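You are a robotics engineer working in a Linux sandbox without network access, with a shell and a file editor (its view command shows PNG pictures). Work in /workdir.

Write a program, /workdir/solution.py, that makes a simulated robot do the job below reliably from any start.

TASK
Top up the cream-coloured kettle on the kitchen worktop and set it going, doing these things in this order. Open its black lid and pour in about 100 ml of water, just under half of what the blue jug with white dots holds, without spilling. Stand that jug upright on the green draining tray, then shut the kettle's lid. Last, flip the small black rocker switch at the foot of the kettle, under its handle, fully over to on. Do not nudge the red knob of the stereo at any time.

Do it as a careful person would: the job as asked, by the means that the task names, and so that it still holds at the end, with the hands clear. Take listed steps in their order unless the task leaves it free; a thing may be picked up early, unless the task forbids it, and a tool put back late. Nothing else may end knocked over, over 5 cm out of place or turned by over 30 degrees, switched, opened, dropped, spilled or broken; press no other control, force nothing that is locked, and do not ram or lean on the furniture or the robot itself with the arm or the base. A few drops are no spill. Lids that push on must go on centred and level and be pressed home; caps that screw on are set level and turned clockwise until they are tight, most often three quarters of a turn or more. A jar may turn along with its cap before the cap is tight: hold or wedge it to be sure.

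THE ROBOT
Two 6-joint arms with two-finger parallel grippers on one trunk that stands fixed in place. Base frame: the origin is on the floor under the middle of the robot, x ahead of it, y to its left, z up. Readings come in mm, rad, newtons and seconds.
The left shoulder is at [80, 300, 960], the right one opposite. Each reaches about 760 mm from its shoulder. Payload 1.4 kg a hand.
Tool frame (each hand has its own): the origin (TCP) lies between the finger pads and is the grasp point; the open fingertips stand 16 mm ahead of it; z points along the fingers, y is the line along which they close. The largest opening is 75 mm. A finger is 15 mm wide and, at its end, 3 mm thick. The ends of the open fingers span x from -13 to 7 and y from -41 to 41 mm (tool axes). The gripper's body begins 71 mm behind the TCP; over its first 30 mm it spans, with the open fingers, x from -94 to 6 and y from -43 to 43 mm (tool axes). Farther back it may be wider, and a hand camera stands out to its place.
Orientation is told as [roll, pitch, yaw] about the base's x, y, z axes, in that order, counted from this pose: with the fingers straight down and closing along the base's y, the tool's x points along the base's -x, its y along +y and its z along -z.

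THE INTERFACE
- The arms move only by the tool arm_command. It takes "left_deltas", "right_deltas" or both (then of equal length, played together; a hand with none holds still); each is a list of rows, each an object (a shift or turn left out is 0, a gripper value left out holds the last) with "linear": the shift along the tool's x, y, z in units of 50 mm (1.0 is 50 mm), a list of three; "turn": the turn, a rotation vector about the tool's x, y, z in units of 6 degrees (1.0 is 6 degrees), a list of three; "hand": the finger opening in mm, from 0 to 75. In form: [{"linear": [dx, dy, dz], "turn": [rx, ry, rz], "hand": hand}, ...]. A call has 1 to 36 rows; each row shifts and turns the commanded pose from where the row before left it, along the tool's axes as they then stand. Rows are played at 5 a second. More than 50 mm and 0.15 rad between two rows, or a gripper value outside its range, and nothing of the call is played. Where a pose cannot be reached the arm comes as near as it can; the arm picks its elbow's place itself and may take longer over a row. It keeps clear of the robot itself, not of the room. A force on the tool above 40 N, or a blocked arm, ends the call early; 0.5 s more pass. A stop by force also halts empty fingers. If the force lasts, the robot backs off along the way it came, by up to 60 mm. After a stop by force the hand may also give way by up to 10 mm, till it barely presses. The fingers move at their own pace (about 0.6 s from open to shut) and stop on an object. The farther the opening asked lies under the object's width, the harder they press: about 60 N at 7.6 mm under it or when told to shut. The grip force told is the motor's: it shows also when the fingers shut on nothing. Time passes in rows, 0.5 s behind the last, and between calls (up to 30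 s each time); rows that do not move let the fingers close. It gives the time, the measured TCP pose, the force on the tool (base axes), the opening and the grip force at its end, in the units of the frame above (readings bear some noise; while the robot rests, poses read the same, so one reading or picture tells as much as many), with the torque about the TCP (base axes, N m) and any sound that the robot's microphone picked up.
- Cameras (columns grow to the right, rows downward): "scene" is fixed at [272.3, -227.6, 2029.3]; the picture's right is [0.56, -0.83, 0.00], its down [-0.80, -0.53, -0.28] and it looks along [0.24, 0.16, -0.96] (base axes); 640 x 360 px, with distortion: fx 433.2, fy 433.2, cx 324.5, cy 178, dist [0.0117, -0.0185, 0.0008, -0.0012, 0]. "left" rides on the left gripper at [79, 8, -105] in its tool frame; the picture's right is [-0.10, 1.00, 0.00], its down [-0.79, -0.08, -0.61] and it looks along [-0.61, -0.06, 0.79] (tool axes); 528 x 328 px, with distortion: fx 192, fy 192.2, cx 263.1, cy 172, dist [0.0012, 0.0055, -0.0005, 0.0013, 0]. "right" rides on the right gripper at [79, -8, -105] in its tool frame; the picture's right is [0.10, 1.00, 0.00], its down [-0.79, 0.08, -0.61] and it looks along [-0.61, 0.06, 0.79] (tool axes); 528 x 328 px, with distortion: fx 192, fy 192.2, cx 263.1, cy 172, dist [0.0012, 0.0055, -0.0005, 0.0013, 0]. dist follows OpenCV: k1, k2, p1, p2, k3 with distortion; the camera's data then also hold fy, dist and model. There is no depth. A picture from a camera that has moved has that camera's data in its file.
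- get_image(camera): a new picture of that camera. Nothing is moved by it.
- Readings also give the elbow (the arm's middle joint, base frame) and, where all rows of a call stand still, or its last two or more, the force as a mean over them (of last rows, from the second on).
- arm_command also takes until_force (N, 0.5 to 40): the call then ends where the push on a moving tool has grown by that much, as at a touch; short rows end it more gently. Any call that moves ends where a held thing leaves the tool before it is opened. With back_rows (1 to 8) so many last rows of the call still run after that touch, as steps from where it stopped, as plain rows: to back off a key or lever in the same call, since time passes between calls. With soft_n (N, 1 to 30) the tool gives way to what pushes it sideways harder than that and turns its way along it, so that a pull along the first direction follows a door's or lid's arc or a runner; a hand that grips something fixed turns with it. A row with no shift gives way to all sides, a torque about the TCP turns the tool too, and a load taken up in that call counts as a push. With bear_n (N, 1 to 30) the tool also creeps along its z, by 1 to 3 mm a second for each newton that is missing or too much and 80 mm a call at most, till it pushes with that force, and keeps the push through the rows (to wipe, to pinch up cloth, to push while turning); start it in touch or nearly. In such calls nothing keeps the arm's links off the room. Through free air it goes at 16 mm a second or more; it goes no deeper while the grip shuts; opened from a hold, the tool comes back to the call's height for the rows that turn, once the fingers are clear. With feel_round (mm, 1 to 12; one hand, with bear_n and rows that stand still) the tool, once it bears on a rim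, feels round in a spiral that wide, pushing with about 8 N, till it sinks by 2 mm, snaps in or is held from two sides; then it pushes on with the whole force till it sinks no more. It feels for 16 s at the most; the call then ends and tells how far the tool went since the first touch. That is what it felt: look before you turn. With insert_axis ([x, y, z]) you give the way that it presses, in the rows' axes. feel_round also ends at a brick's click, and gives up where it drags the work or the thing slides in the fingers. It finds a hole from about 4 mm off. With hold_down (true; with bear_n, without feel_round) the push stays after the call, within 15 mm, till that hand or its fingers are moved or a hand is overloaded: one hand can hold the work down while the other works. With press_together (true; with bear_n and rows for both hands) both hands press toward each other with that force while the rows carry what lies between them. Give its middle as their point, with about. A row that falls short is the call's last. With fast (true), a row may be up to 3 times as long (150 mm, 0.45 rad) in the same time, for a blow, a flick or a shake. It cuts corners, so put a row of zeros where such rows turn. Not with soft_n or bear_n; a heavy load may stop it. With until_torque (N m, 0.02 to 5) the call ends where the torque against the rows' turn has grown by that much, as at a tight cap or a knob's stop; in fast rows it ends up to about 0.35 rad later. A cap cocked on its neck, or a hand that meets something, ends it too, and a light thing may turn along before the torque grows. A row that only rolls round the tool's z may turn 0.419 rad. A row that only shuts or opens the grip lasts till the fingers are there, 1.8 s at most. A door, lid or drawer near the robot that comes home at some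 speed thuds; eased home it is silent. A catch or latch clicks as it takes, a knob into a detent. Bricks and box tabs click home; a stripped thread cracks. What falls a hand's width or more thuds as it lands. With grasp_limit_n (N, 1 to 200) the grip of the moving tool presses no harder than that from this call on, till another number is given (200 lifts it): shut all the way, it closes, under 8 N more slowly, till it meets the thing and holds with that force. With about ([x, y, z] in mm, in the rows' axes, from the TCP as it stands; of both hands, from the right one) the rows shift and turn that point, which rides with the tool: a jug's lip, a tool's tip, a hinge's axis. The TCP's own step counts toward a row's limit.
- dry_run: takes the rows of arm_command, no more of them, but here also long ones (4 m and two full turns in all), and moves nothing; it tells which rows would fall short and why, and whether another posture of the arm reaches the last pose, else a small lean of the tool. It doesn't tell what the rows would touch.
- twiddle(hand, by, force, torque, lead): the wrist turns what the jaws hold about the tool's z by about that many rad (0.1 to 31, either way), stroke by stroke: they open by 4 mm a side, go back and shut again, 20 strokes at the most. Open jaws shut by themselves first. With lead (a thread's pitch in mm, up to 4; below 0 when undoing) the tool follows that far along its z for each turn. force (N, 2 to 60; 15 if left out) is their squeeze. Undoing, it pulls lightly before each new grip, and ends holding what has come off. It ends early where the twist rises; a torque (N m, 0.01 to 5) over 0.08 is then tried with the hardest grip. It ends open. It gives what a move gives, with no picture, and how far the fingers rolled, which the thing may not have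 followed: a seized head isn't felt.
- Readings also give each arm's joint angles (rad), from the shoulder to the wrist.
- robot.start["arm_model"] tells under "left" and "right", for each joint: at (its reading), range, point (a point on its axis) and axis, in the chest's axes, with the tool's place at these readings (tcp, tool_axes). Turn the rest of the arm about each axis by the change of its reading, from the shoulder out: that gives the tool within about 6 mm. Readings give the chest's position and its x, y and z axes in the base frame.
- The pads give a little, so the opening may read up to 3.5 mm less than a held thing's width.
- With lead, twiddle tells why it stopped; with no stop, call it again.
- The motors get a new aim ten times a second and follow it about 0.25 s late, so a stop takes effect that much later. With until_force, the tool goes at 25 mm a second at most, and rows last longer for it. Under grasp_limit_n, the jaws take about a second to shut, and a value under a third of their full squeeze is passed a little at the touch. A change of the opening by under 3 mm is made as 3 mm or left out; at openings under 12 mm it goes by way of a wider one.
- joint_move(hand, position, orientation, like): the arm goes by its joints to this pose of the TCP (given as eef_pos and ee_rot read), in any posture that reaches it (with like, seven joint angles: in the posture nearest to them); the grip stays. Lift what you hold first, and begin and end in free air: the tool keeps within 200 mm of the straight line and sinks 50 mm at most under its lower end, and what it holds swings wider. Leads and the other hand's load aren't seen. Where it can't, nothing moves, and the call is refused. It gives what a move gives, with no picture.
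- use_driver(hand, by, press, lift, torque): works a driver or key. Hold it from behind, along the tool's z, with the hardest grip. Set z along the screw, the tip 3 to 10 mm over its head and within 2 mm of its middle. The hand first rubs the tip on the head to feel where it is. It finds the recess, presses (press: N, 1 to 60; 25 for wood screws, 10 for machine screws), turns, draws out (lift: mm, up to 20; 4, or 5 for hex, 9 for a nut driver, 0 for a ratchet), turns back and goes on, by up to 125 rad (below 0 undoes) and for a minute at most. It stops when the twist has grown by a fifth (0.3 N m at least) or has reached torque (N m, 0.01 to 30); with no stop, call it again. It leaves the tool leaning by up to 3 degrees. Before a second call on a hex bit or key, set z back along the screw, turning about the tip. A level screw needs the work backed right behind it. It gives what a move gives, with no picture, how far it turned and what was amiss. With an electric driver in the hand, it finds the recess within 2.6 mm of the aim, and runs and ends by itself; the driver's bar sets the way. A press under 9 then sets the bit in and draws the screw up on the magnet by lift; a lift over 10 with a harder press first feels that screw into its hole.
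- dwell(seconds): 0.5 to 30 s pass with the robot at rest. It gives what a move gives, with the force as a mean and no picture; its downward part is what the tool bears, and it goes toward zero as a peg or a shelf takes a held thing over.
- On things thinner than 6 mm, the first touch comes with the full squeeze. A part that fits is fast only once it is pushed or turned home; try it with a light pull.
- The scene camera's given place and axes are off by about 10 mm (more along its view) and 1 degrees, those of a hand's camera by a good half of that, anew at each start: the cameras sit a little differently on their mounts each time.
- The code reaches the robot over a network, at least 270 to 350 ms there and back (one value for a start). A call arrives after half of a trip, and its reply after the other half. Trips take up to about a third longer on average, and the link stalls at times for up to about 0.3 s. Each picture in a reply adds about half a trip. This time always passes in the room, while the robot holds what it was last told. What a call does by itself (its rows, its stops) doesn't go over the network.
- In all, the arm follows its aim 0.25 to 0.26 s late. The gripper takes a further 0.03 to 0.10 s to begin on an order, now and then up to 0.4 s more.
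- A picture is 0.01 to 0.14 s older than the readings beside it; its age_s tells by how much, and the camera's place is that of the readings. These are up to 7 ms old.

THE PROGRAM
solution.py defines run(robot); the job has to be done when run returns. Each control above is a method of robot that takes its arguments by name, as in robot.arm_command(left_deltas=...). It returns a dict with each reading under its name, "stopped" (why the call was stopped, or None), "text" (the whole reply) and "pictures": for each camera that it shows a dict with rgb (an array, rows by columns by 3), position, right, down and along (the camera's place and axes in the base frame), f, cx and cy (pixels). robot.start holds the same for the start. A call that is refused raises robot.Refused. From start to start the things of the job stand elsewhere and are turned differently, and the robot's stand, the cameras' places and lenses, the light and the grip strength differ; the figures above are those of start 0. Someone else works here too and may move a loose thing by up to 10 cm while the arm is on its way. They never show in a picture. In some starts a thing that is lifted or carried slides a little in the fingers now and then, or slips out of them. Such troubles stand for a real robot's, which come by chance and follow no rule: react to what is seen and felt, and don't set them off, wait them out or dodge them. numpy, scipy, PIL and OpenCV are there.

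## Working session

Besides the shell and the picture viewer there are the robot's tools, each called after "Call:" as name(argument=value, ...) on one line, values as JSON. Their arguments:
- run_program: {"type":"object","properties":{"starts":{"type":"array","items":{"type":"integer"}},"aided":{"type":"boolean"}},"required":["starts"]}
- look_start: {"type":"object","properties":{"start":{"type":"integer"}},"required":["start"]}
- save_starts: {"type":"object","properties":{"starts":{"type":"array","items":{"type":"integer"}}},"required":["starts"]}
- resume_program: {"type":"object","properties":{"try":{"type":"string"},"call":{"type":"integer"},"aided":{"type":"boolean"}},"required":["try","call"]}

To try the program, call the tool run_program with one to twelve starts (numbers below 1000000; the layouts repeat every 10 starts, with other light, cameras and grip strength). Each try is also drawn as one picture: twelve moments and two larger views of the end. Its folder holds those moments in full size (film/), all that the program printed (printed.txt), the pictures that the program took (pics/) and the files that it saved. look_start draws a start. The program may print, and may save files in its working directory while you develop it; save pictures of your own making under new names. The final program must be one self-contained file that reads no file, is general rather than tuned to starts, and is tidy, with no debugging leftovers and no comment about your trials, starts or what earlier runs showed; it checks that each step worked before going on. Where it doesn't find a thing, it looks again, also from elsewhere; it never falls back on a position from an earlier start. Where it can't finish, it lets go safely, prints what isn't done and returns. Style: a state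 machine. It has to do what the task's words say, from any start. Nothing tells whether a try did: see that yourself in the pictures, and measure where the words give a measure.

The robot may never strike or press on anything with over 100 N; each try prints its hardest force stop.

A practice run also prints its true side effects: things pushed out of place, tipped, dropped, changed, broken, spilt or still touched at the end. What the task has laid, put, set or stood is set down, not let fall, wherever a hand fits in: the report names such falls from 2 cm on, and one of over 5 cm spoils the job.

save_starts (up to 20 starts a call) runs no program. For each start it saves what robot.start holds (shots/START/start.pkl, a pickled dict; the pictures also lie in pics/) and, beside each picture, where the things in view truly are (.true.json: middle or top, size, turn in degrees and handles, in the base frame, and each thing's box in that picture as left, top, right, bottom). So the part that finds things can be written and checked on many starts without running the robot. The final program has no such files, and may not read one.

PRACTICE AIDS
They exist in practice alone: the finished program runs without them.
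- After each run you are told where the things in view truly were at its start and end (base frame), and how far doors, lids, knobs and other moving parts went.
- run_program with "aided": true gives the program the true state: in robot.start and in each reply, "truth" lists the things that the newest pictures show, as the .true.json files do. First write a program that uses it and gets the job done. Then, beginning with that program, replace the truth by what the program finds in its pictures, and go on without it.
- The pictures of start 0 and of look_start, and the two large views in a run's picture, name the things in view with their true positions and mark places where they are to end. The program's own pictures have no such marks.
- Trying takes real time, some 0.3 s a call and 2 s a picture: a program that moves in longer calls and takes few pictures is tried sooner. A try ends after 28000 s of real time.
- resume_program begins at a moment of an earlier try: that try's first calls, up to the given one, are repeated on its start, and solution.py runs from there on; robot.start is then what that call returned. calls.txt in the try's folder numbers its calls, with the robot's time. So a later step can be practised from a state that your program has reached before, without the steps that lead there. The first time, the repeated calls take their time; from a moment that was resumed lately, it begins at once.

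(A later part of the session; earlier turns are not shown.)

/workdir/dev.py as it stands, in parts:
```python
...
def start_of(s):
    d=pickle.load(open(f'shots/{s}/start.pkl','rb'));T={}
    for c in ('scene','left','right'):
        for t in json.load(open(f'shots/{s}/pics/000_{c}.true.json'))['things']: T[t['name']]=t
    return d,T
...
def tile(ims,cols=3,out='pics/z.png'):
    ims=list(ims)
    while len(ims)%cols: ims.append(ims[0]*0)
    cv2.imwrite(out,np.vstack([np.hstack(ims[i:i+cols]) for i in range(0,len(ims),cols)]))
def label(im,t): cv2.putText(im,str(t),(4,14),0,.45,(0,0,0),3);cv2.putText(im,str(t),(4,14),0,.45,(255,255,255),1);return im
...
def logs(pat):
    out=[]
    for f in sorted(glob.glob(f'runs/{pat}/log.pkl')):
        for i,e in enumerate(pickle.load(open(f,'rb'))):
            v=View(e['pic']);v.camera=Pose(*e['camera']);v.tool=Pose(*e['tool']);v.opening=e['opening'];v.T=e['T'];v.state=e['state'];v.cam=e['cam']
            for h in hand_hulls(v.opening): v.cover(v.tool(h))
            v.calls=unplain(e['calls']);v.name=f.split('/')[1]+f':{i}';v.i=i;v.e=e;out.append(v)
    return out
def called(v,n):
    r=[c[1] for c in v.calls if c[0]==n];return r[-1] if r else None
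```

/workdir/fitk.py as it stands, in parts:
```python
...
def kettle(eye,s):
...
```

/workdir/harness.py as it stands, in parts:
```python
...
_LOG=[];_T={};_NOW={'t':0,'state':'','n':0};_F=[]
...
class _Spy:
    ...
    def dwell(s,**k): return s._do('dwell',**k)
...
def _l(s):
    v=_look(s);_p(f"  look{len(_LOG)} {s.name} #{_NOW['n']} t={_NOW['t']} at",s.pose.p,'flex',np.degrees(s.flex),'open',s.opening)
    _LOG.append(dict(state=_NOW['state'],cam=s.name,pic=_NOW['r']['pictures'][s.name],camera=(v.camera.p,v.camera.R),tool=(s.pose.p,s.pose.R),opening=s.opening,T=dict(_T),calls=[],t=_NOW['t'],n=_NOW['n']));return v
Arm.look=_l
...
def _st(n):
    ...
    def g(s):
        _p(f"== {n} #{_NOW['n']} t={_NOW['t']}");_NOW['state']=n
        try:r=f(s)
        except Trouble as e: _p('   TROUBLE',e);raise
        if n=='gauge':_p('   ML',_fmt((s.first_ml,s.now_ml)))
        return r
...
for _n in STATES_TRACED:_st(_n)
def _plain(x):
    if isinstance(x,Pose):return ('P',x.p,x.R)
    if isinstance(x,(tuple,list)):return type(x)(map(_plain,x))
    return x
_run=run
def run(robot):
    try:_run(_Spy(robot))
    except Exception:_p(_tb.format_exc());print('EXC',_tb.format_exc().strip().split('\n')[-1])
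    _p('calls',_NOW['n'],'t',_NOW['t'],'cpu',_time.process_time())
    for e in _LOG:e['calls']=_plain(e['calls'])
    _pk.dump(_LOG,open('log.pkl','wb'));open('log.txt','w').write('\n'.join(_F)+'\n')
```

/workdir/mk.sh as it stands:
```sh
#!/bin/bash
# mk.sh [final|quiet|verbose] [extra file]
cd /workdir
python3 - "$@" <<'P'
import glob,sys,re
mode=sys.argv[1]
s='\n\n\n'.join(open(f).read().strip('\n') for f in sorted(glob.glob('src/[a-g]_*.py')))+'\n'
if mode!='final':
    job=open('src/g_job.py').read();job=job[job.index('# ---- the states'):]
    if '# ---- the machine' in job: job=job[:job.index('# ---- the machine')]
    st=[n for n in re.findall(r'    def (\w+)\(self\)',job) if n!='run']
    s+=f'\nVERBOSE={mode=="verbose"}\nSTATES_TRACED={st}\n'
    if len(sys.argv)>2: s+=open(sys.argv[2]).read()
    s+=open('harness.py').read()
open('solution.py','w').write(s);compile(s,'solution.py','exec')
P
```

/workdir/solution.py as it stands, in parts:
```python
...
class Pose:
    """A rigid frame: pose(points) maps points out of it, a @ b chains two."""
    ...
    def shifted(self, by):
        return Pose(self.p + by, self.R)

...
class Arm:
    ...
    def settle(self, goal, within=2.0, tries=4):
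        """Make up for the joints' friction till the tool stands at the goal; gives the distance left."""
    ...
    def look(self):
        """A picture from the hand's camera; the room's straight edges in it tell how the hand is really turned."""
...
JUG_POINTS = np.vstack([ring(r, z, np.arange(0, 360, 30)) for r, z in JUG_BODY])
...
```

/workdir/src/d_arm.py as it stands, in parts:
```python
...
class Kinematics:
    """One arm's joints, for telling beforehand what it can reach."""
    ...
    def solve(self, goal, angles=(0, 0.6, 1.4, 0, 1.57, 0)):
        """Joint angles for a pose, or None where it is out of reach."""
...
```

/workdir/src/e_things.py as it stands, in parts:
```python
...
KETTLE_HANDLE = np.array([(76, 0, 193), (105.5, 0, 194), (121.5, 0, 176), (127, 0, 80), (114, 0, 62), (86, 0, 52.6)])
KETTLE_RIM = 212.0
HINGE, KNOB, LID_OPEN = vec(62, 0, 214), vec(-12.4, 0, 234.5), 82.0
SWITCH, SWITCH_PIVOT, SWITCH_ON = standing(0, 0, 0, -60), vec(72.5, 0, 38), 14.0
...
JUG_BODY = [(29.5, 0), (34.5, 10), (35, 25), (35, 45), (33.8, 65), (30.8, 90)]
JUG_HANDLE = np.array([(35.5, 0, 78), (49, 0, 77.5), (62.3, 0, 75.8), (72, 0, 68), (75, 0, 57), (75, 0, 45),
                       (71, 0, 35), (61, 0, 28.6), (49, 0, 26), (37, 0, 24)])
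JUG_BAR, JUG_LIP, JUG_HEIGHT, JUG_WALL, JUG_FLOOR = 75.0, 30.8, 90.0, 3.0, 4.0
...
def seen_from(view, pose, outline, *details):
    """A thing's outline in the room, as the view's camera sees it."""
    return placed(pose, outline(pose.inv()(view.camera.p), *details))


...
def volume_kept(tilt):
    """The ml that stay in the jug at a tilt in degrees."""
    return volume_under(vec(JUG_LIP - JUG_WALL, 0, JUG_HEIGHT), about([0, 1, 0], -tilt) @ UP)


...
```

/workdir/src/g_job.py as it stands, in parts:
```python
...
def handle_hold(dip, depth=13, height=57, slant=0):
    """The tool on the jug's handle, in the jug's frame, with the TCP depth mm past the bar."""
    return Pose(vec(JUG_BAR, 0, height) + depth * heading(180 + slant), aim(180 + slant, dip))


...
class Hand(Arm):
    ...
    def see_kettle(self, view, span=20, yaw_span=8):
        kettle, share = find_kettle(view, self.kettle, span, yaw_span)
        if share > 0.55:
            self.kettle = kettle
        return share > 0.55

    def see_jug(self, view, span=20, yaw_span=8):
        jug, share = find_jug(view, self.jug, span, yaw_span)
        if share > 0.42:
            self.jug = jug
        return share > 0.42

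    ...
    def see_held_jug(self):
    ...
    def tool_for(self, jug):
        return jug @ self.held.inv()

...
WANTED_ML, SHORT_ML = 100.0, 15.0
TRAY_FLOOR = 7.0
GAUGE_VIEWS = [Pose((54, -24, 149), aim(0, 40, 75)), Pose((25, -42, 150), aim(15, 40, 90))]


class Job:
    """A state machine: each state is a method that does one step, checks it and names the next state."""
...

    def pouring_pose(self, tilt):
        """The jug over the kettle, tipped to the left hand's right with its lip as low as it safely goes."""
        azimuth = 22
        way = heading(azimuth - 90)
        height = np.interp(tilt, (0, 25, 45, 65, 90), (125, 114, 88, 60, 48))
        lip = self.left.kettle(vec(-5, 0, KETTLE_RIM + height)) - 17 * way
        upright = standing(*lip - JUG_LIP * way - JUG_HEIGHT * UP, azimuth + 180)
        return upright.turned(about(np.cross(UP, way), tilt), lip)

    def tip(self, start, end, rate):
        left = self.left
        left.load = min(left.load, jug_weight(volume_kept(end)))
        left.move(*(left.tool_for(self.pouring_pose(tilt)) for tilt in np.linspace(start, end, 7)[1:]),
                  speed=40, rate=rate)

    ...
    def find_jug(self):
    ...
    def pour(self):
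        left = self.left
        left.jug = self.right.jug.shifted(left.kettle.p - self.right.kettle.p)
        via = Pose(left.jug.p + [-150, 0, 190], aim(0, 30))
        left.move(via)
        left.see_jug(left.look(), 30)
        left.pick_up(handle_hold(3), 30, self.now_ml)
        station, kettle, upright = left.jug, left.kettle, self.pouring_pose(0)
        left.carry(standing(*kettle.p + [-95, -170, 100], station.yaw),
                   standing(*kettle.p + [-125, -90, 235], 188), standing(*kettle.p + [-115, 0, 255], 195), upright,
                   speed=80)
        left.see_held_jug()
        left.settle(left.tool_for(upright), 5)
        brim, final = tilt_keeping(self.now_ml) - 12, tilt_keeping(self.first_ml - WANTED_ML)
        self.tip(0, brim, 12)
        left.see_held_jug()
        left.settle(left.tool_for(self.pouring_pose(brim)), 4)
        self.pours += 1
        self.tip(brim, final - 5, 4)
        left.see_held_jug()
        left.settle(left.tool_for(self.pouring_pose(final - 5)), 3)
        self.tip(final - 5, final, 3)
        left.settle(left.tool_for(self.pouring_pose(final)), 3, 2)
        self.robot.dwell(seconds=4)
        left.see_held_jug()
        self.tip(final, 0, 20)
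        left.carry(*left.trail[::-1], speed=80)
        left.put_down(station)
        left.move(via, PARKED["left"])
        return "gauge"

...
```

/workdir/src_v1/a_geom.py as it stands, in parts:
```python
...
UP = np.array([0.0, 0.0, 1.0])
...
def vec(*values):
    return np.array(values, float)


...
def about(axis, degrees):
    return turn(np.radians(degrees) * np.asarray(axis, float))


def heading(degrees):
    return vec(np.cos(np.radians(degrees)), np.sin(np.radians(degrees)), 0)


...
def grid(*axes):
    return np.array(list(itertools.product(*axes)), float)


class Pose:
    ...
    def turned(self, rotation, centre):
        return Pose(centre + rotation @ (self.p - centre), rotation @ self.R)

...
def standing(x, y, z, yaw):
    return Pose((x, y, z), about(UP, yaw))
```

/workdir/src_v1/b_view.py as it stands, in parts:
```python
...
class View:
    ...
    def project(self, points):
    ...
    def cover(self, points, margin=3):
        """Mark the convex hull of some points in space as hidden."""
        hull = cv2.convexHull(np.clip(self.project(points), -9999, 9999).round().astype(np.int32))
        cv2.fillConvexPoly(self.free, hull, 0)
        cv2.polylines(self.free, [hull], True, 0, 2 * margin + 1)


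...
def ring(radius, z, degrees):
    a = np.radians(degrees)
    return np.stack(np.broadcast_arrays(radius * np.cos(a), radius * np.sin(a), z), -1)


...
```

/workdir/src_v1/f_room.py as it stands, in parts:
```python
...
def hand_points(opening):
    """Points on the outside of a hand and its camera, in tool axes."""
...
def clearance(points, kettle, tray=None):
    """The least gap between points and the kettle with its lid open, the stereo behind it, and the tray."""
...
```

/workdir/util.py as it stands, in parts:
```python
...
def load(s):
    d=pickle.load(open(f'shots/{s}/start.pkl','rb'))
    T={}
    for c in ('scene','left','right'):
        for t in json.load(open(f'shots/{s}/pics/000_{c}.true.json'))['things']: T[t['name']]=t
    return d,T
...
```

View /workdir/pics/z.png

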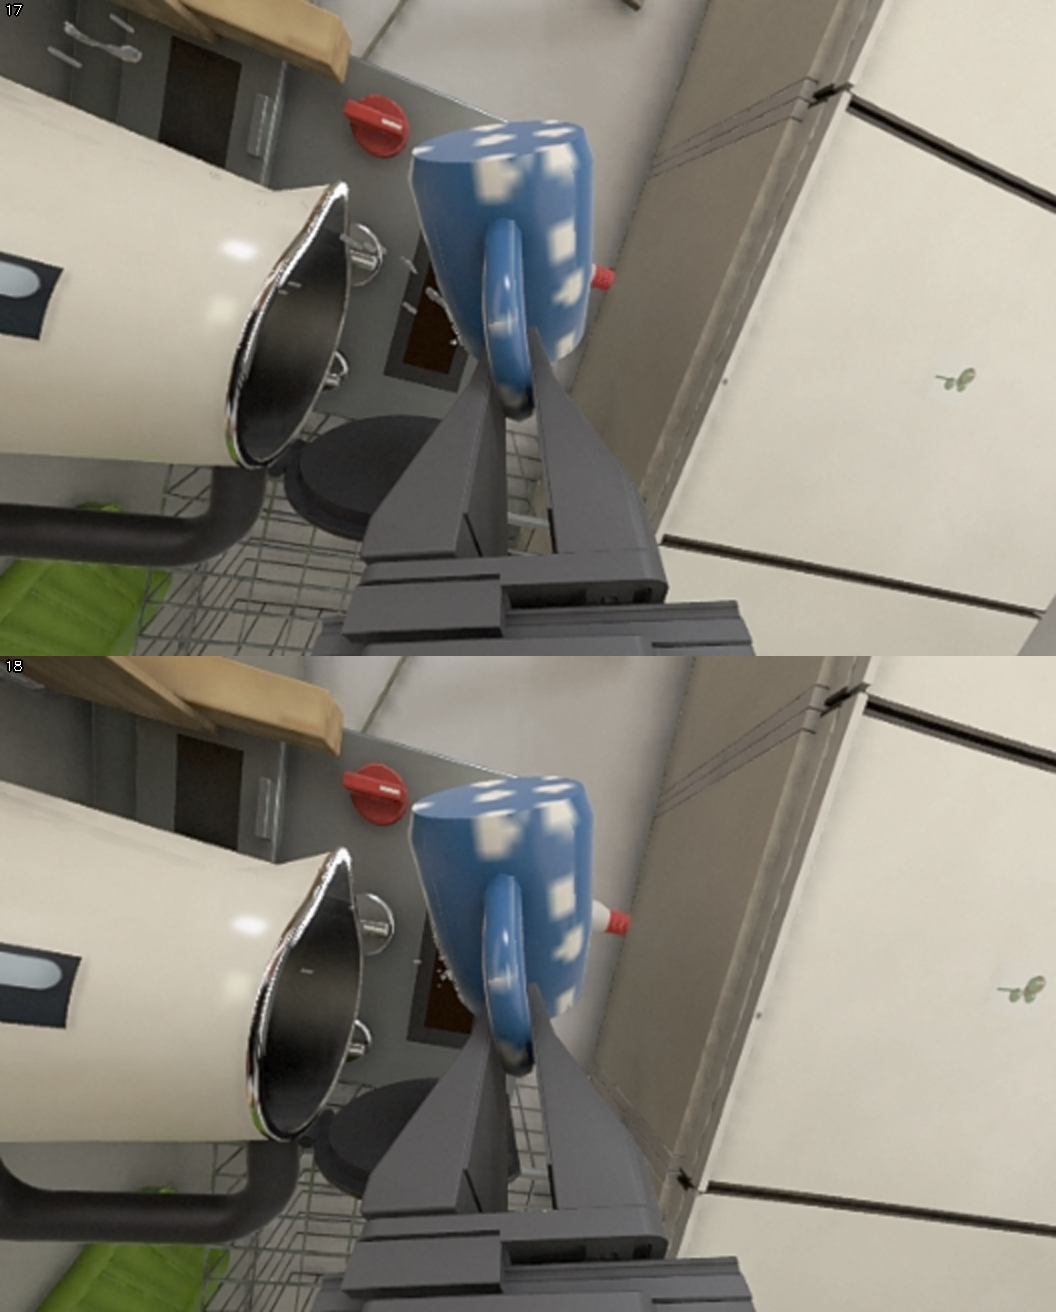

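```bash
cd /workdir && cat t14.py | head -50; cat > t21.py <<'E'
from dev import *
exec(open('src/g_job.py').read())
d,T=start_of(0)
K=Kinematics(d,'left')
HANDLE=np.vstack([JUG_HANDLE+o for o in 6*np.vstack([np.eye(3),-np.eye(3)])])
JP=np.vstack([ring(r,z,np.arange(0,360,10)) for r,z in JUG_BODY]+[HANDLE])
def depth(t): return max((90-z)*np.cos(np.radians(t))+(r-30.8)*np.sin(np.radians(t)) for r,z in JUG_BODY)
def pp(k,tilt,az,fwd,lat,gap):
    way=heading(az-90)
    lip=k(vec(fwd,lat,KETTLE_RIM+depth(tilt)+gap))
    up=standing(*lip-JUG_LIP*way-JUG_HEIGHT*UP,az+180)
    return up.turned(about(np.cross(UP,way),tilt),lip)
def marg(t):
    a=K.solve(t)
    if a is None: return -1
    return np.degrees(np.minimum(a-K.limits[:,0],K.limits[:,1]-a).min())
hold=handle_hold(3)
for az in (0,8,15,22):
  for fwd in (10,18,25):
    k=standing(610,120,830,-90);o=[]
    for tilt in (0,20,40,55,70,85):
        j=pp(k,tilt,az,fwd,5,16);t=j@hold
        m=[marg(pp(standing(x,y,830,-90),tilt,az,fwd,5,16)@hold) for x,y in((610,70),(610,220),(660,120))]
        o.append('%3.0f/%3.0f(%2.0f)'%(clearance(j(JP),k),clearance(t(hand_points(11)),k),min(m)))
    print(az,fwd,*o)
print([ (t,round(depth(t))) for t in range(0,91,10)])
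print([ (t,round(volume_kept(t))) for t in range(0,91,5)])
E
python3 t21.py
```

```text
exec(open('dev.py').read())
src=open('src/g_job.py').read();exec(src[:src.index('class Job')])
d,T=start_of(0);KL=Kinematics(d,'left');KR=Kinematics(d,'right')
def q_of(K,p):
    for seed in ((0,.6,1.4,0,1.57,0),(-.8,.4,1.8,-.6,2.2,0),(.8,.4,1.8,-.6,1,0)):
        q=K.solve(p,seed)
        if q is not None:return q
def marg(K,p):
    q=q_of(K,p)
    if q is None:return 'X'
    m=np.degrees(np.minimum(q-K.limits[:,0],K.limits[:,1]-q));return f'{m.min():.0f}(j{m.argmin()})'
def lag(K,p,com):
    q=q_of(K,p)
    if q is None:return 'X'
    t,P,A=K.forward(q);tau=np.cross(A,com-P)@vec(0,0,-4.6)/1000;dq=tau/vec(80,80,80,10,10,10)
    return f'{K.forward(q-dq-np.sign(tau)*np.radians([0,.8,.8,.8,0,0]))[0].gap(t)[0]:.0f}'
def pour(k,tilt,az):
    way=heading(az-90)
    lip=k(vec(-5,0,KETTLE_RIM+np.interp(tilt,(0,25,45,65,90),(125,112,82,58,45))))-17*way
    return standing(*lip-JUG_LIP*way-JUG_HEIGHT*UP,az+180).turned(about(np.cross(UP,way),tilt),lip)
for kx,ky in ((610,70),(610,120),(610,220),(660,120)):
    k=standing(kx,ky,835,-90);print('kettle',kx,ky)
    for yaw in (188,180,170,160):
        j=standing(kx-68,ky-170,835,yaw);h=j@handle_hold(3);h35=j@handle_hold(35)
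        print('  station yaw',yaw,'L',marg(KL,h),marg(KL,backed(h,60)),marg(KL,backed(h,60).shifted(120*UP)),'lag',lag(KL,h,j.p),'clr %.0f'%clearance(h(hand_points(40)),k),' R',marg(KR,h35),marg(KR,backed(h35,60)),'clr %.0f'%clearance(h35(hand_points(40)),k))
    for az in (-10,0,10,20,30):
        js=[pour(k,t,az) for t in (0,45,65,85)];hs=[j@handle_hold(3) for j in js]
        print('  az',az,[marg(KL,h) for h in hs],[lag(KL,h,j(vec(0,0,35))) for h,j in zip(hs,js)],[round(clearance(np.vstack([j(JUG_POINTS),h(hand_points(11))]),k)) for h,j in zip(hs,js)])
0 10  16/ 49(56)  16/ 51(54)  16/ 43(51)  13/ 35(50)  12/ 28(48)  11/ 27(33)
0 18  16/ 42(55)  16/ 43(53)  16/ 37(50)  15/ 29(49)  13/ 24(47)  14/ 23(33)
0 25  12/ 35(54)  13/ 37(52)  15/ 32(50)  16/ 24(48)  15/ 19(47)  16/ 17(33)
8 10  16/ 41(44)  16/ 44(42)  16/ 35(40)  13/ 27(38)  12/ 22(37)  11/ 20(33)
8 18  16/ 34(43)  16/ 36(41)  16/ 30(39)  15/ 21(38)  13/ 16(36)  14/ 14(33)
8 25  12/ 27(42)  13/ 30(40)  15/ 28(38)  16/ 18(37)  15/ 12(36)  16/ 11(33)
15 10  16/ 32(34)  16/ 37(32)  16/ 29(30)  14/ 20(29)  14/ 14(28)  13/ 12(27)
15 18  16/ 26(33)  16/ 30(31)  16/ 26(30)  16/ 16(28)  15/ 10(27)  15/  8(27)
15 25  11/ 20(32)  12/ 25(31)  14/ 21(29)  16/ 16(28)  16/  9(27)  13/  8(26)
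22 10  16/ 25(25)  16/ 31(23)  16/ 24(22)  16/ 13(20)  16/  6(20)  17/  5(19)
22 18  16/ 18(24)  16/ 24(22)  16/ 21(21)  16/ 13(20)  16/  6(19)  13/  5(18)
22 25  10/ 12(23)  11/ 20(22)  12/ 16(20)  13/ 11(19)  13/  6(18)   6/  5(18)
[(0, 90), (10, 88), (20, 84), (30, 77), (40, 68), (50, 57), (60, 44), (70, 31), (80, 18), (90, 4)]
[(0, 258), (5, 252), (10, 246), (15, 239), (20, 232), (25, 224), (30, 215), (35, 205), (40, 193), (45, 179), (50, 162), (55, 142), (60, 118), (65, 94), (70, 71), (75, 51), (80, 32), (85, 17), (90, 5)]
```

```bash
cd /workdir && python3 t14.py 2>&1 | cut -c1-200
```

```text
kettle 610 70
  station yaw 188 L 21(j4) 15(j4) 15(j4) lag 51 clr 84  R 52(j2) 45(j2) clr 84
  station yaw 180 L 31(j4) 24(j4) 24(j4) lag 57 clr 76  R 55(j2) 50(j2) clr 77
  station yaw 170 L 28(j3) 23(j3) 38(j4) lag 65 clr 64  R 52(j4) 48(j4) clr 65
  station yaw 160 L 23(j3) 17(j3) 43(j3) lag 73 clr 49  R 43(j4) 40(j4) clr 52
  az -10 ['69(j2)', '64(j3)', '53(j5)', '33(j5)'] ['81', '76', '73', '71'] [29, 19, 23, 35]
  az 0 ['59(j4)', '54(j4)', '52(j4)', '33(j5)'] ['74', '65', '62', '60'] [30, 16, 21, 33]
  az 10 ['44(j4)', '39(j4)', '38(j4)', '33(j5)'] ['64', '53', '50', '49'] [29, 19, 23, 35]
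  az 20 ['29(j4)', '26(j4)', '24(j4)', '23(j4)'] ['54', '43', '41', '40'] [29, 22, 27, 24]
  az 30 ['16(j4)', '13(j4)', '12(j4)', '11(j4)'] ['45', '36', '34', '34'] [30, 27, 20, 14]
kettle 610 120
  station yaw 188 L 24(j4) 17(j4) 17(j4) lag 50 clr 84  R 59(j2) 53(j2) clr 84
  station yaw 180 L 28(j3) 24(j3) 27(j4) lag 56 clr 76  R 57(j4) 53(j4) clr 77
  station yaw 170 L 22(j3) 16(j3) 42(j4) lag 64 clr 64  R 48(j4) 44(j4) clr 65
  station yaw 160 L 18(j3) 11(j3) 41(j3) lag 71 clr 49  R 41(j4) 38(j4) clr 52
  az -10 ['65(j2)', '61(j2)', '53(j5)', '33(j5)'] ['82', '79', '76', '75'] [29, 19, 23, 35]
  az 0 ['66(j2)', '61(j4)', '54(j5)', '33(j5)'] ['77', '69', '65', '63'] [30, 16, 21, 33]
  az 10 ['50(j4)', '46(j4)', '43(j4)', '33(j5)'] ['67', '57', '53', '52'] [29, 19, 23, 35]
  az 20 ['35(j4)', '31(j4)', '30(j4)', '28(j4)'] ['57', '46', '43', '42'] [29, 22, 27, 24]
  az 30 ['21(j4)', '18(j4)', '17(j4)', '16(j4)'] ['47', '37', '35', '35'] [30, 27, 20, 14]
kettle 610 220
  station yaw 188 L 20(j3) 18(j3) 25(j4) lag 50 clr 84  R 57(j4) 54(j4) clr 84
  station yaw 180 L 15(j3) 11(j3) 36(j4) lag 56 clr 76  R 50(j4) 47(j4) clr 77
  station yaw 170 L 10(j3) 4(j3) 32(j2) lag 64 clr 64  R 42(j4) 40(j4) clr 65
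  station yaw 160 L 8(j3) X 27(j2) lag 70 clr 49  R 37(j4) 27(j3) clr 52
  az -10 ['63(j2)', '57(j2)', '52(j2)', '33(j5)'] ['79', '82', '82', '81'] [29, 19, 23, 35]
  az 0 ['61(j2)', '56(j2)', '52(j2)', '33(j5)'] ['80', '77', '75', '73'] [30, 16, 21, 33]
  az 10 ['61(j2)', '57(j2)', '54(j5)', '33(j5)'] ['75', '67', '63', '61'] [29, 19, 23, 35]
  az 20 ['50(j4)', '45(j4)', '42(j4)', '33(j5)'] ['65', '54', '51', '49'] [29, 22, 27, 24]
  az 30 ['34(j4)', '30(j4)', '28(j4)', '27(j4)'] ['54', '43', '41', '39'] [30, 27, 20, 14]
kettle 660 120
  station yaw 188 L 29(j4) 23(j4) 23(j4) lag 57 clr 84  R 68(j4) 62(j2) clr 84
  station yaw 180 L 32(j3) 27(j3) 33(j4) lag 63 clr 76  R 60(j4) 57(j4) clr 77
  station yaw 170 L 27(j3) 20(j3) 45(j3) lag 71 clr 64  R 51(j4) 47(j4) clr 65
  station yaw 160 L 23(j3) 15(j3) 43(j3) lag 78 clr 49  R 43(j4) 40(j4) clr 52
  az -10 ['72(j3)', '65(j3)', '53(j5)', '33(j5)'] ['86', '83', '82', '80'] [29, 19, 23, 35]
  az 0 ['69(j4)', '64(j4)', '54(j5)', '33(j5)'] ['81', '74', '72', '70'] [30, 16, 21, 33]
  az 10 ['54(j4)', '49(j4)', '47(j4)', '33(j5)'] ['73', '63', '60', '58'] [29, 19, 23, 35]
  az 20 ['39(j4)', '35(j4)', '33(j4)', '32(j4)'] ['63', '52', '49', '48'] [29, 22, 27, 24]
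  az 30 ['25(j4)', '22(j4)', '20(j4)', '20(j4)'] ['53', '43', '41', '40'] [30, 27, 20, 14]
```

```bash
cd /workdir && python3 - <<'E'
s=open('harness.py').read()
s=s.replace("""def _plain(x):
    if isinstance(x,Pose):return ('P',x.p,x.R)
    if isinstance(x,(tuple,list)):return type(x)(map(_plain,x))
    return x
""","""def _plain(x):
    if isinstance(x,Pose):return ('P',x.p.copy(),x.R.copy())
    if isinstance(x,(tuple,list)):return type(x)(map(_plain,x))
    if isinstance(x,np.ndarray):return x.copy()
    if isinstance(x,dict):return {k:_plain(v) for k,v in x.items()}
    if type(x).__name__ in('Hand','Job','Kinematics','TrayMap'):return ('O',type(x).__name__,{k:_plain(v) for k,v in vars(x).items() if k!='robot'})
    return x
def _unplain(x,robot):
    if isinstance(x,tuple) and len(x)==3 and isinstance(x[0],str):
        if x[0]=='P':return Pose(x[1],x[2])
        if x[0]=='O':
            o=object.__new__(globals()[x[1]]);o.__dict__.update(_unplain(x[2],robot));o.robot=robot;return o
    if isinstance(x,(tuple,list)):return type(x)(_unplain(y,robot) for y in x)
    if isinstance(x,dict):return {k:_unplain(v,robot) for k,v in x.items()}
    return x
_SN={};_J=[]
def _snap():
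    if _J:_SN[_NOW['n']]=_plain(_J[0])
_ji=Job.__init__
def _i(s,r):_ji(s,r);_J.append(s)
Job.__init__=_i
""")
s=s.replace("""_NOW['state']=n
""","""_NOW['state']=n;_snap()
""")
s=s.replace("""    _LOG.append(dict(state""","""    _snap();_LOG.append(dict(state""")
s=s.replace("""    try:_run(_Spy(robot))
""","""    try:
        if 'SNAP' in globals():
            import base64,zlib
            _NOW['n']=SNAP_N;_NOW['r']=robot.start;_J.append(_unplain(_pk.loads(zlib.decompress(base64.b64decode(SNAP))),_Spy(robot)));resumed(_J[0])
        else:_run(_Spy(robot))
""")
s=s.replace("_pk.dump(_LOG,open('log.pkl','wb'));","_pk.dump(_LOG,open('log.pkl','wb'));_pk.dump(_SN,open('snap.pkl','wb'));")
open('harness.py','w').write(s)

s=open('src/g_job.py').read()
a=s.index('    def pouring_pose');b=s.index('    def tip(')
s=s[:a]+'''    def pouring_pose(self, tilt):
        """The jug tipped toward the lid, low over the kettle. Water that creeps back along its wall falls in too."""
        way = heading(POUR_AZIMUTH - 90)
        lip = self.left.kettle(vec(15, 3, KETTLE_RIM))
        jug = standing(*lip - JUG_LIP * way - JUG_HEIGHT * UP, POUR_AZIMUTH + 180)
        jug = jug.turned(about(np.cross(UP, way), tilt), lip)
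        return jug.shifted((lip[2] + np.interp(tilt, (0, 35), (30, 18)) - jug(JUG_POINTS)[:, 2].min()) * UP)

'''+s[b:]
s=s.replace("TRAY_FLOOR = 7.0\n","TRAY_FLOOR = 7.0\nPOUR_AZIMUTH = 4.0\n")
s=s.replace("standing(*kettle.p + [-115, 0, 255], 195)","standing(*kettle.p + [-115, 0, 250], 186)")
a=s.index('        left.see_held_jug()\n        left.settle(left.tool_for(self.pouring_pose(brim)), 4)');b=s.index('        self.tip(final, 0, 20)')
s=s[:a]+'''        left.see_held_jug()
        left.see_kettle(left.look(), 12)
        left.settle(left.tool_for(self.pouring_pose(brim)), 4)
        self.pours += 1
        self.tip(brim, final, 10)
        left.see_held_jug()
        left.settle(left.tool_for(self.pouring_pose(final)), 3, 2)
        left.see_held_jug()
        self.robot.dwell(seconds=2)
        left.see_held_jug()
'''+s[b:]
open('src/g_job.py','w').write(s)
E
cat > rs.sh <<'E'
#!/bin/bash
# rs.sh run_dir_glob n extra.py : solution.py that resumes from snapshot n with resumed(job) from extra.py
cd /workdir
python3 - "$@" <<'P'
import sys,glob,pickle,zlib,base64
d=glob.glob('runs/'+sys.argv[1])[0];n=int(sys.argv[2])
sn=pickle.load(open(d+'/snap.pkl','rb'))[n]
open('/tmp/extra.py','w').write(f'SNAP_N={n}\nSNAP={base64.b64encode(zlib.compress(pickle.dumps(sn,2)))!r}\n'+'\n'.join(sys.argv[4:])+'\n'+open(sys.argv[3]).read())
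print(d,n)
P
./mk.sh quiet /tmp/extra.py
E
chmod +x rs.sh; ./mk.sh quiet
```

```text
(no output)
```

Call:
run_program(starts=[0], aided=true)

```text
start 0: the program ran to its end; ended at 136 s after 67 calls; force stops 0; side effects: none; picture: runs/020_start0/film.png
truly, at the start (base frame, mm): kettle lid middle [611.0, 117.0, 1045.0], turned to -0.0 degrees (shut 0.0, open 82.0); coffee bean jug middle [676.0, -60.0, 875.0], turned 180.0 degrees; kettle middle [610.0, 89.0, 944.0], turned -90.0 degrees; draining tray middle [685.0, -338.0, 842.0], turned -58.0 degrees; kettle switch middle [513.0, 65.0, 868.0], turned to -0.0 degrees (shut 0.0, open 14.0); stereo power knob middle [727.0, 255.0, 1020.0], turned to 0.0 degrees (shut 0.0, open 70.0); honey jar middle [560.0, 380.0, 883.0], turned -120.0 degrees; honey jar lid middle [560.0, 380.0, 936.0], turned -120.0 degrees; far kitchen drawer middle [657.0, -360.0, 725.0], slid to 0.0 (shut 0.0, open 343.0); low crate middle [585.0, 470.0, 915.0], turned -90.0 degrees; kettle base middle [610.0, 120.0, 841.0], turned -90.0 degrees; cream tub middle [610.0, 540.0, 897.0], turned -140.0 degrees; cream tub cap middle [610.0, 540.0, 957.0], turned -140.0 degrees; near kitchen drawer middle [657.0, 480.0, 725.0], slid to 0.0 (shut 0.0, open 343.0); near cassette flap middle [731.0, 225.0, 911.0], turned to -0.0 degrees (shut 0.0, open 38.0)
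truly, at the end (base frame, mm): kettle lid middle [611.0, 67.0, 1102.0], turned to 82.0 degrees (shut 0.0, open 82.0); coffee bean jug middle [518.0, -82.0, 875.0], turned -174.0 degrees; kettle middle [610.0, 89.0, 944.0], turned -90.0 degrees; draining tray middle [685.0, -338.0, 842.0], turned -58.0 degrees; kettle switch middle [514.0, 64.0, 868.0], turned to 0.0 degrees (shut 0.0, open 14.0); stereo power knob middle [727.0, 255.0, 1020.0], turned to 0.0 degrees (shut 0.0, open 70.0); kettle base middle [610.0, 120.0, 841.0], turned -90.0 degrees; middle kitchen drawer middle [657.0, 60.0, 725.0], slid to 0.0 (shut 0.0, open 343.0); far cassette flap middle [731.0, 95.0, 911.0], turned to -0.0 degrees (shut 0.0, open 38.0); stereo tuning knob middle [727.0, 65.0, 1020.0], turned to 0.0 degrees (shut 0.0, open 270.0); far kitchen drawer middle [657.0, -360.0, 725.0], slid to 0.0 (shut 0.0, open 343.0); stereo volume knob middle [727.0, 160.0, 1020.0], turned to 0.0 degrees (shut 0.0, open 240.0); near cassette flap middle [731.0, 225.0, 911.0], turned to -0.0 degrees (shut 0.0, open 38.0)
truly, parts that move: kettle lid turns from 0 (shut) to 82 (open) degrees: -0 at the start, -0 to 82 on the way, 82 at the end; kettle switch turns from 0 (shut) to 14 (open) degrees: -0 at the start, -0 to -0 on the way, 0 at the end; stereo power knob turns from 0 (shut) to 70 (open) degrees: 0 at the start, 0 to 0 on the way, 0 at the end; far kitchen drawer slides from 0 (shut) to 343 (open) mm: 0 at the start, 0 to 0 on the way, 0 at the end; near kitchen drawer slides from 0 (shut) to 343 (open) mm: 0 at the start, 0 to 0 on the way, 0 at the end; near cassette flap turns from 0 (shut) to 38 (open) degrees: -0 at the start, -0 to -0 on the way, -0 at the end; stereo volume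 knob turns from 0 (shut) to 240 (open) degrees: 0 at the start, 0 to 0 on the way, 0 at the end; stereo tuning knob turns from 0 (shut) to 270 (open) degrees: 0 at the start, 0 to 0 on the way, 0 at the end
EXC <run_path>.Trouble: the jug is not where it was
```

```bash
cd /workdir && grep -v "move " runs/020*/log.txt | cut -c1-200 | sed -n '/== fetch/,$p' | head -40; cat > t20.py <<'E'
from dev import *
import sys
V=logs(sys.argv[1]);ims=[]
for i in map(int,sys.argv[2:]):
    v=V[i]
    im=cv2.resize((255*(v.rgb[...,::-1]/255.)**.75).astype(np.uint8),None,fx=1.3,fy=1.3,interpolation=cv2.INTER_CUBIC)
    for n,r,a in v.calls:
        o={'find_kettle':kettle_outline,'find_jug':jug_outline,'find_held_jug':jug_outline}.get(n)
        if o:
            rows=seen_from(v,r[0],o);px=v.project(rows[:,:3])[rows[:,10]>0]
            for u in px: cv2.circle(im,tuple((((u+.5)*1.3-.5)*8).round().astype(int)),8,(0,255,255),-1,cv2.LINE_AA,3)
    ims.append(label(im,f'{v.name} {v.state}'))
tile(ims,min(2,len(ims)))
E
python3 t20.py '020*' -2 -1
```

```text
== fetch_jug #32 t=65.9
  look7 right #36 t=71.2 at [601.4 -97.8 934.6] flex [ 1.1  3.2 -1.9] open 40.2
   find_kettle (P([607.1 124.3 845. ] yaw -89.1 tilt 0.0), 0.74)  TRUE [610.  120.3] z 846.0 yaw -90.0 tilt 0
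   find_jug (P([692.3 -43.  844.9] yaw -151.2 tilt 0.0), 0.70)  TRUE [699.5 -44.7] z 830.0 yaw -137.0 tilt 0
   shut 11.5 60.4
  look8 right #42 t=82.9 at [638.4 -71.1 943. ] flex [ 1.3  3.7 -1.8] open 11.5
   find_held_jug (P([701.3 -33.6 882.2] yaw -151.2 tilt 1.6), 0.84)  TRUE [710.5 -34.8] z 863.0 yaw -150.0 tilt 1
  look9 right #45 t=90.0 at [465.1 -83.6 931. ] flex [ 2.2  2.  -3.9] open 11.5
   find_held_jug (P([543.4 -77.  873.1] yaw -175.4 tilt 2.1), 0.82)  TRUE [548.4 -79.6] z 855.0 yaw -174.0 tilt 3
== gauge #51 t=103.2
  look10 right #55 t=110.6 at [ 586.5 -101.6  994.7] flex [ 2.5 -1.4 -3.4] open 19.6
   find_jug (P([537.2 -81.6 842.7] yaw -174.7 tilt 0.0), 0.74)  TRUE [540.4 -79.6] z 830.0 yaw -174.0 tilt 0
   jug_from_above (P([537.3 -81.8 842.7] yaw -174.7 tilt 0.3), 0.75) 
   water_level (56.43, 0.26) 
  look11 right #58 t=115.5 at [ 557.1 -119.4  995.1] flex [ 2.8 -1.4 -2.2] open 19.6
   find_jug (P([536.  -82.2 844.5] yaw -173.7 tilt 0.0), 0.73)  TRUE [540.4 -79.6] z 830.0 yaw -174.0 tilt 0
   jug_from_above (P([535.9 -82.2 844.5] yaw -173.6 tilt 0.1), 0.73) 
   water_level (56.79, 0.29) 
   ML (165.03, 165.03)
== pour #61 t=125.1
  look12 left #63 t=129.5 at [ 395.3  -78.9 1027.4] flex [ 0.4  1.4 -5.8] open 50.0
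   find_jug (P([538.  -84.9 838.9] yaw -176.0 tilt 0.0), 0.85)  TRUE [540.4 -79.6] z 830.0 yaw -174.0 tilt 0
  look13 left #67 t=135.2 at [425.2 -91.3 896.9] flex [ 1.1 -0.1 -5.4] open 40.2
   find_kettle (P([608.3 116.2 837.2] yaw -90.1 tilt 0.0), 0.75)  TRUE [610.  120.3] z 846.0 yaw -90.0 tilt 0
   find_jug (P([535.8 -83.9 840.7] yaw -174.6 tilt 0.0), 0.35)  TRUE [540.4 -79.6] z 830.0 yaw -174.0 tilt 0
   TROUBLE the jug is not where it was
Traceback (most recent call last):
  File "solution.py", line 1246, in run
    else:_run(_Spy(robot))
         ~~~~^^^^^^^^^^^^^
  File "solution.py", line 1151, in run
    Job(robot).run()
    ~~~~~~~~~~~~~~^^
  File "solution.py", line 1147, in run
    state = getattr(self, state)()
  File "solution.py", line 1213, in g
    try:r=f(s)
          ~^^^
  File "solution.py", line 1073, in pour
    left.pick_up(handle_hold(3), 30, self.now_ml)
```

View /workdir/pics/z.png

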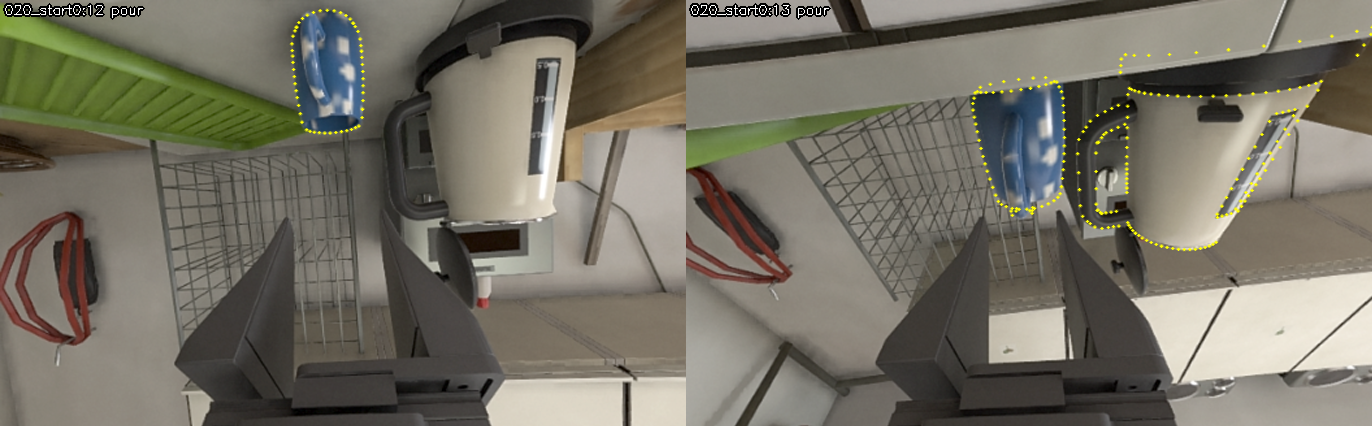

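```bash
cd /workdir && tail -1 runs/020*/log.txt; ls -l --time-style=full-iso runs/020*/ | head; ls -l --time-style=full-iso runs/020*/pics | sed -n '2p;8p;$p'; nproc; python3 - <<'E'
s=open('src/g_job.py').read()
s=s.replace('''    def see_jug(self, view, span=20, yaw_span=8):
''','''    def see_jug(self, view, span=20, yaw_span=8):
        edge_of_top = self.kettle.p - [KETTLE_SETBACK, 0, 0]
        if view.camera.p[2] < edge_of_top[2] + 10:
            view.cover(grid([edge_of_top[0]], view.camera.p[1] + vec(-150, 150), edge_of_top[2] - vec(0, 80)))
''')
open('src/g_job.py','w').write(s)
s=open('src/e_things.py').read()
s=s.replace("KETTLE_RIM = 212.0\n","KETTLE_RIM, KETTLE_SETBACK = 212.0, 130.0\n")
open('src/e_things.py','w').write(s)
E
cat > t22.py <<'E'
from dev import *
for pat,i in(('020*',13),('019*',13)):
    v=logs(pat)[i];k=called(v,'find_kettle')[0];around=called(logs(pat)[12],'find_jug')[0]
    e=k.p-[130,0,0]
    print(v.camera.p,e)
    v.cover(grid([e[0]],v.camera.p[1]+vec(-150,150),e[2]-vec(0,80)))
    j,s=find_jug(v,around,20,8);print(j.p,j.yaw,s)
    for d in((0,50,0),(0,-50,0),(60,0,0),(35,0,0),(0,30,0)):
        j,s=find_jug(v,around.shifted(vec(*d)),20,8);print('  ',d,j.p,round(j.yaw),round(s,2))
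E
python3 t22.py
```

```text
calls 67 t 135.2 cpu 6.065570639
total 10548
-rw-r--r-- 1 agent agent    1451 1970-01-01 00:00:00.000000000 +0000 calls.txt
drwxr-xr-x 2 agent agent    4096 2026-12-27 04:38:15.919082571 +0000 film
-rw-r--r-- 1 agent agent 1564763 1970-01-01 00:00:00.000000000 +0000 film.png
-rw-r--r-- 1 agent agent 7339067 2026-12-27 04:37:39.743084195 +0000 log.pkl
-rw-r--r-- 1 agent agent    9253 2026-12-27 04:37:39.753308899 +0000 log.txt
drwxr-xr-x 2 agent agent    4096 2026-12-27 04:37:39.334537436 +0000 pics
-rw-r--r-- 1 agent agent      52 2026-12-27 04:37:39.735084196 +0000 printed.txt
-rw-r--r-- 1 agent agent 1803427 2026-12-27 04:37:39.751084195 +0000 snap.pkl
-rw-r--r-- 1 agent agent   56626 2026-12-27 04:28:10.103058224 +0000 solution.py
-rw-r--r-- 1 agent agent    271 1970-01-01 00:00:00.000000000 +0000 000_left.json
-rw-r--r-- 1 agent agent    274 1970-01-01 00:00:00.000000000 +0000 005_left.json
-rw-r--r-- 1 agent agent 225948 1970-01-01 00:00:00.000000000 +0000 088_left.png
2
[324.79 -84.44 816.68] [478.33 116.15 837.24]
[535.15 -83.99 834.08] -175.62204808010702 0.6716815544822352
   (0, 50, 0) [538.54 -26.37 852.25] -174 0.08
   (0, -50, 0) [ 523.21 -120.6   854.43] -176 0.1
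   (60, 0, 0) [593.16 -73.97 851.84] -176 0.41
   (35, 0, 0) [534.86 -84.01 833.9 ] -174 0.73
   (0, 30, 0) [532.43 -58.52 850.88] -176 0.07
[324.88 -82.6  817.84] [478.13 116.03 837.05]
[533.88 -80.58 834.06] -174.46264720039719 0.7213753769558574
   (0, 50, 0) [533.33 -23.35 846.3 ] -176 0.09
   (0, -50, 0) [ 538.48 -132.05  849.11] -176 0.03
   (60, 0, 0) [574.7  -73.16 849.51] -180 0.35
   (35, 0, 0) [534.53 -80.51 834.46] -179 0.72
   (0, 30, 0) [538.85 -54.49 852.39] -175 0.11
```

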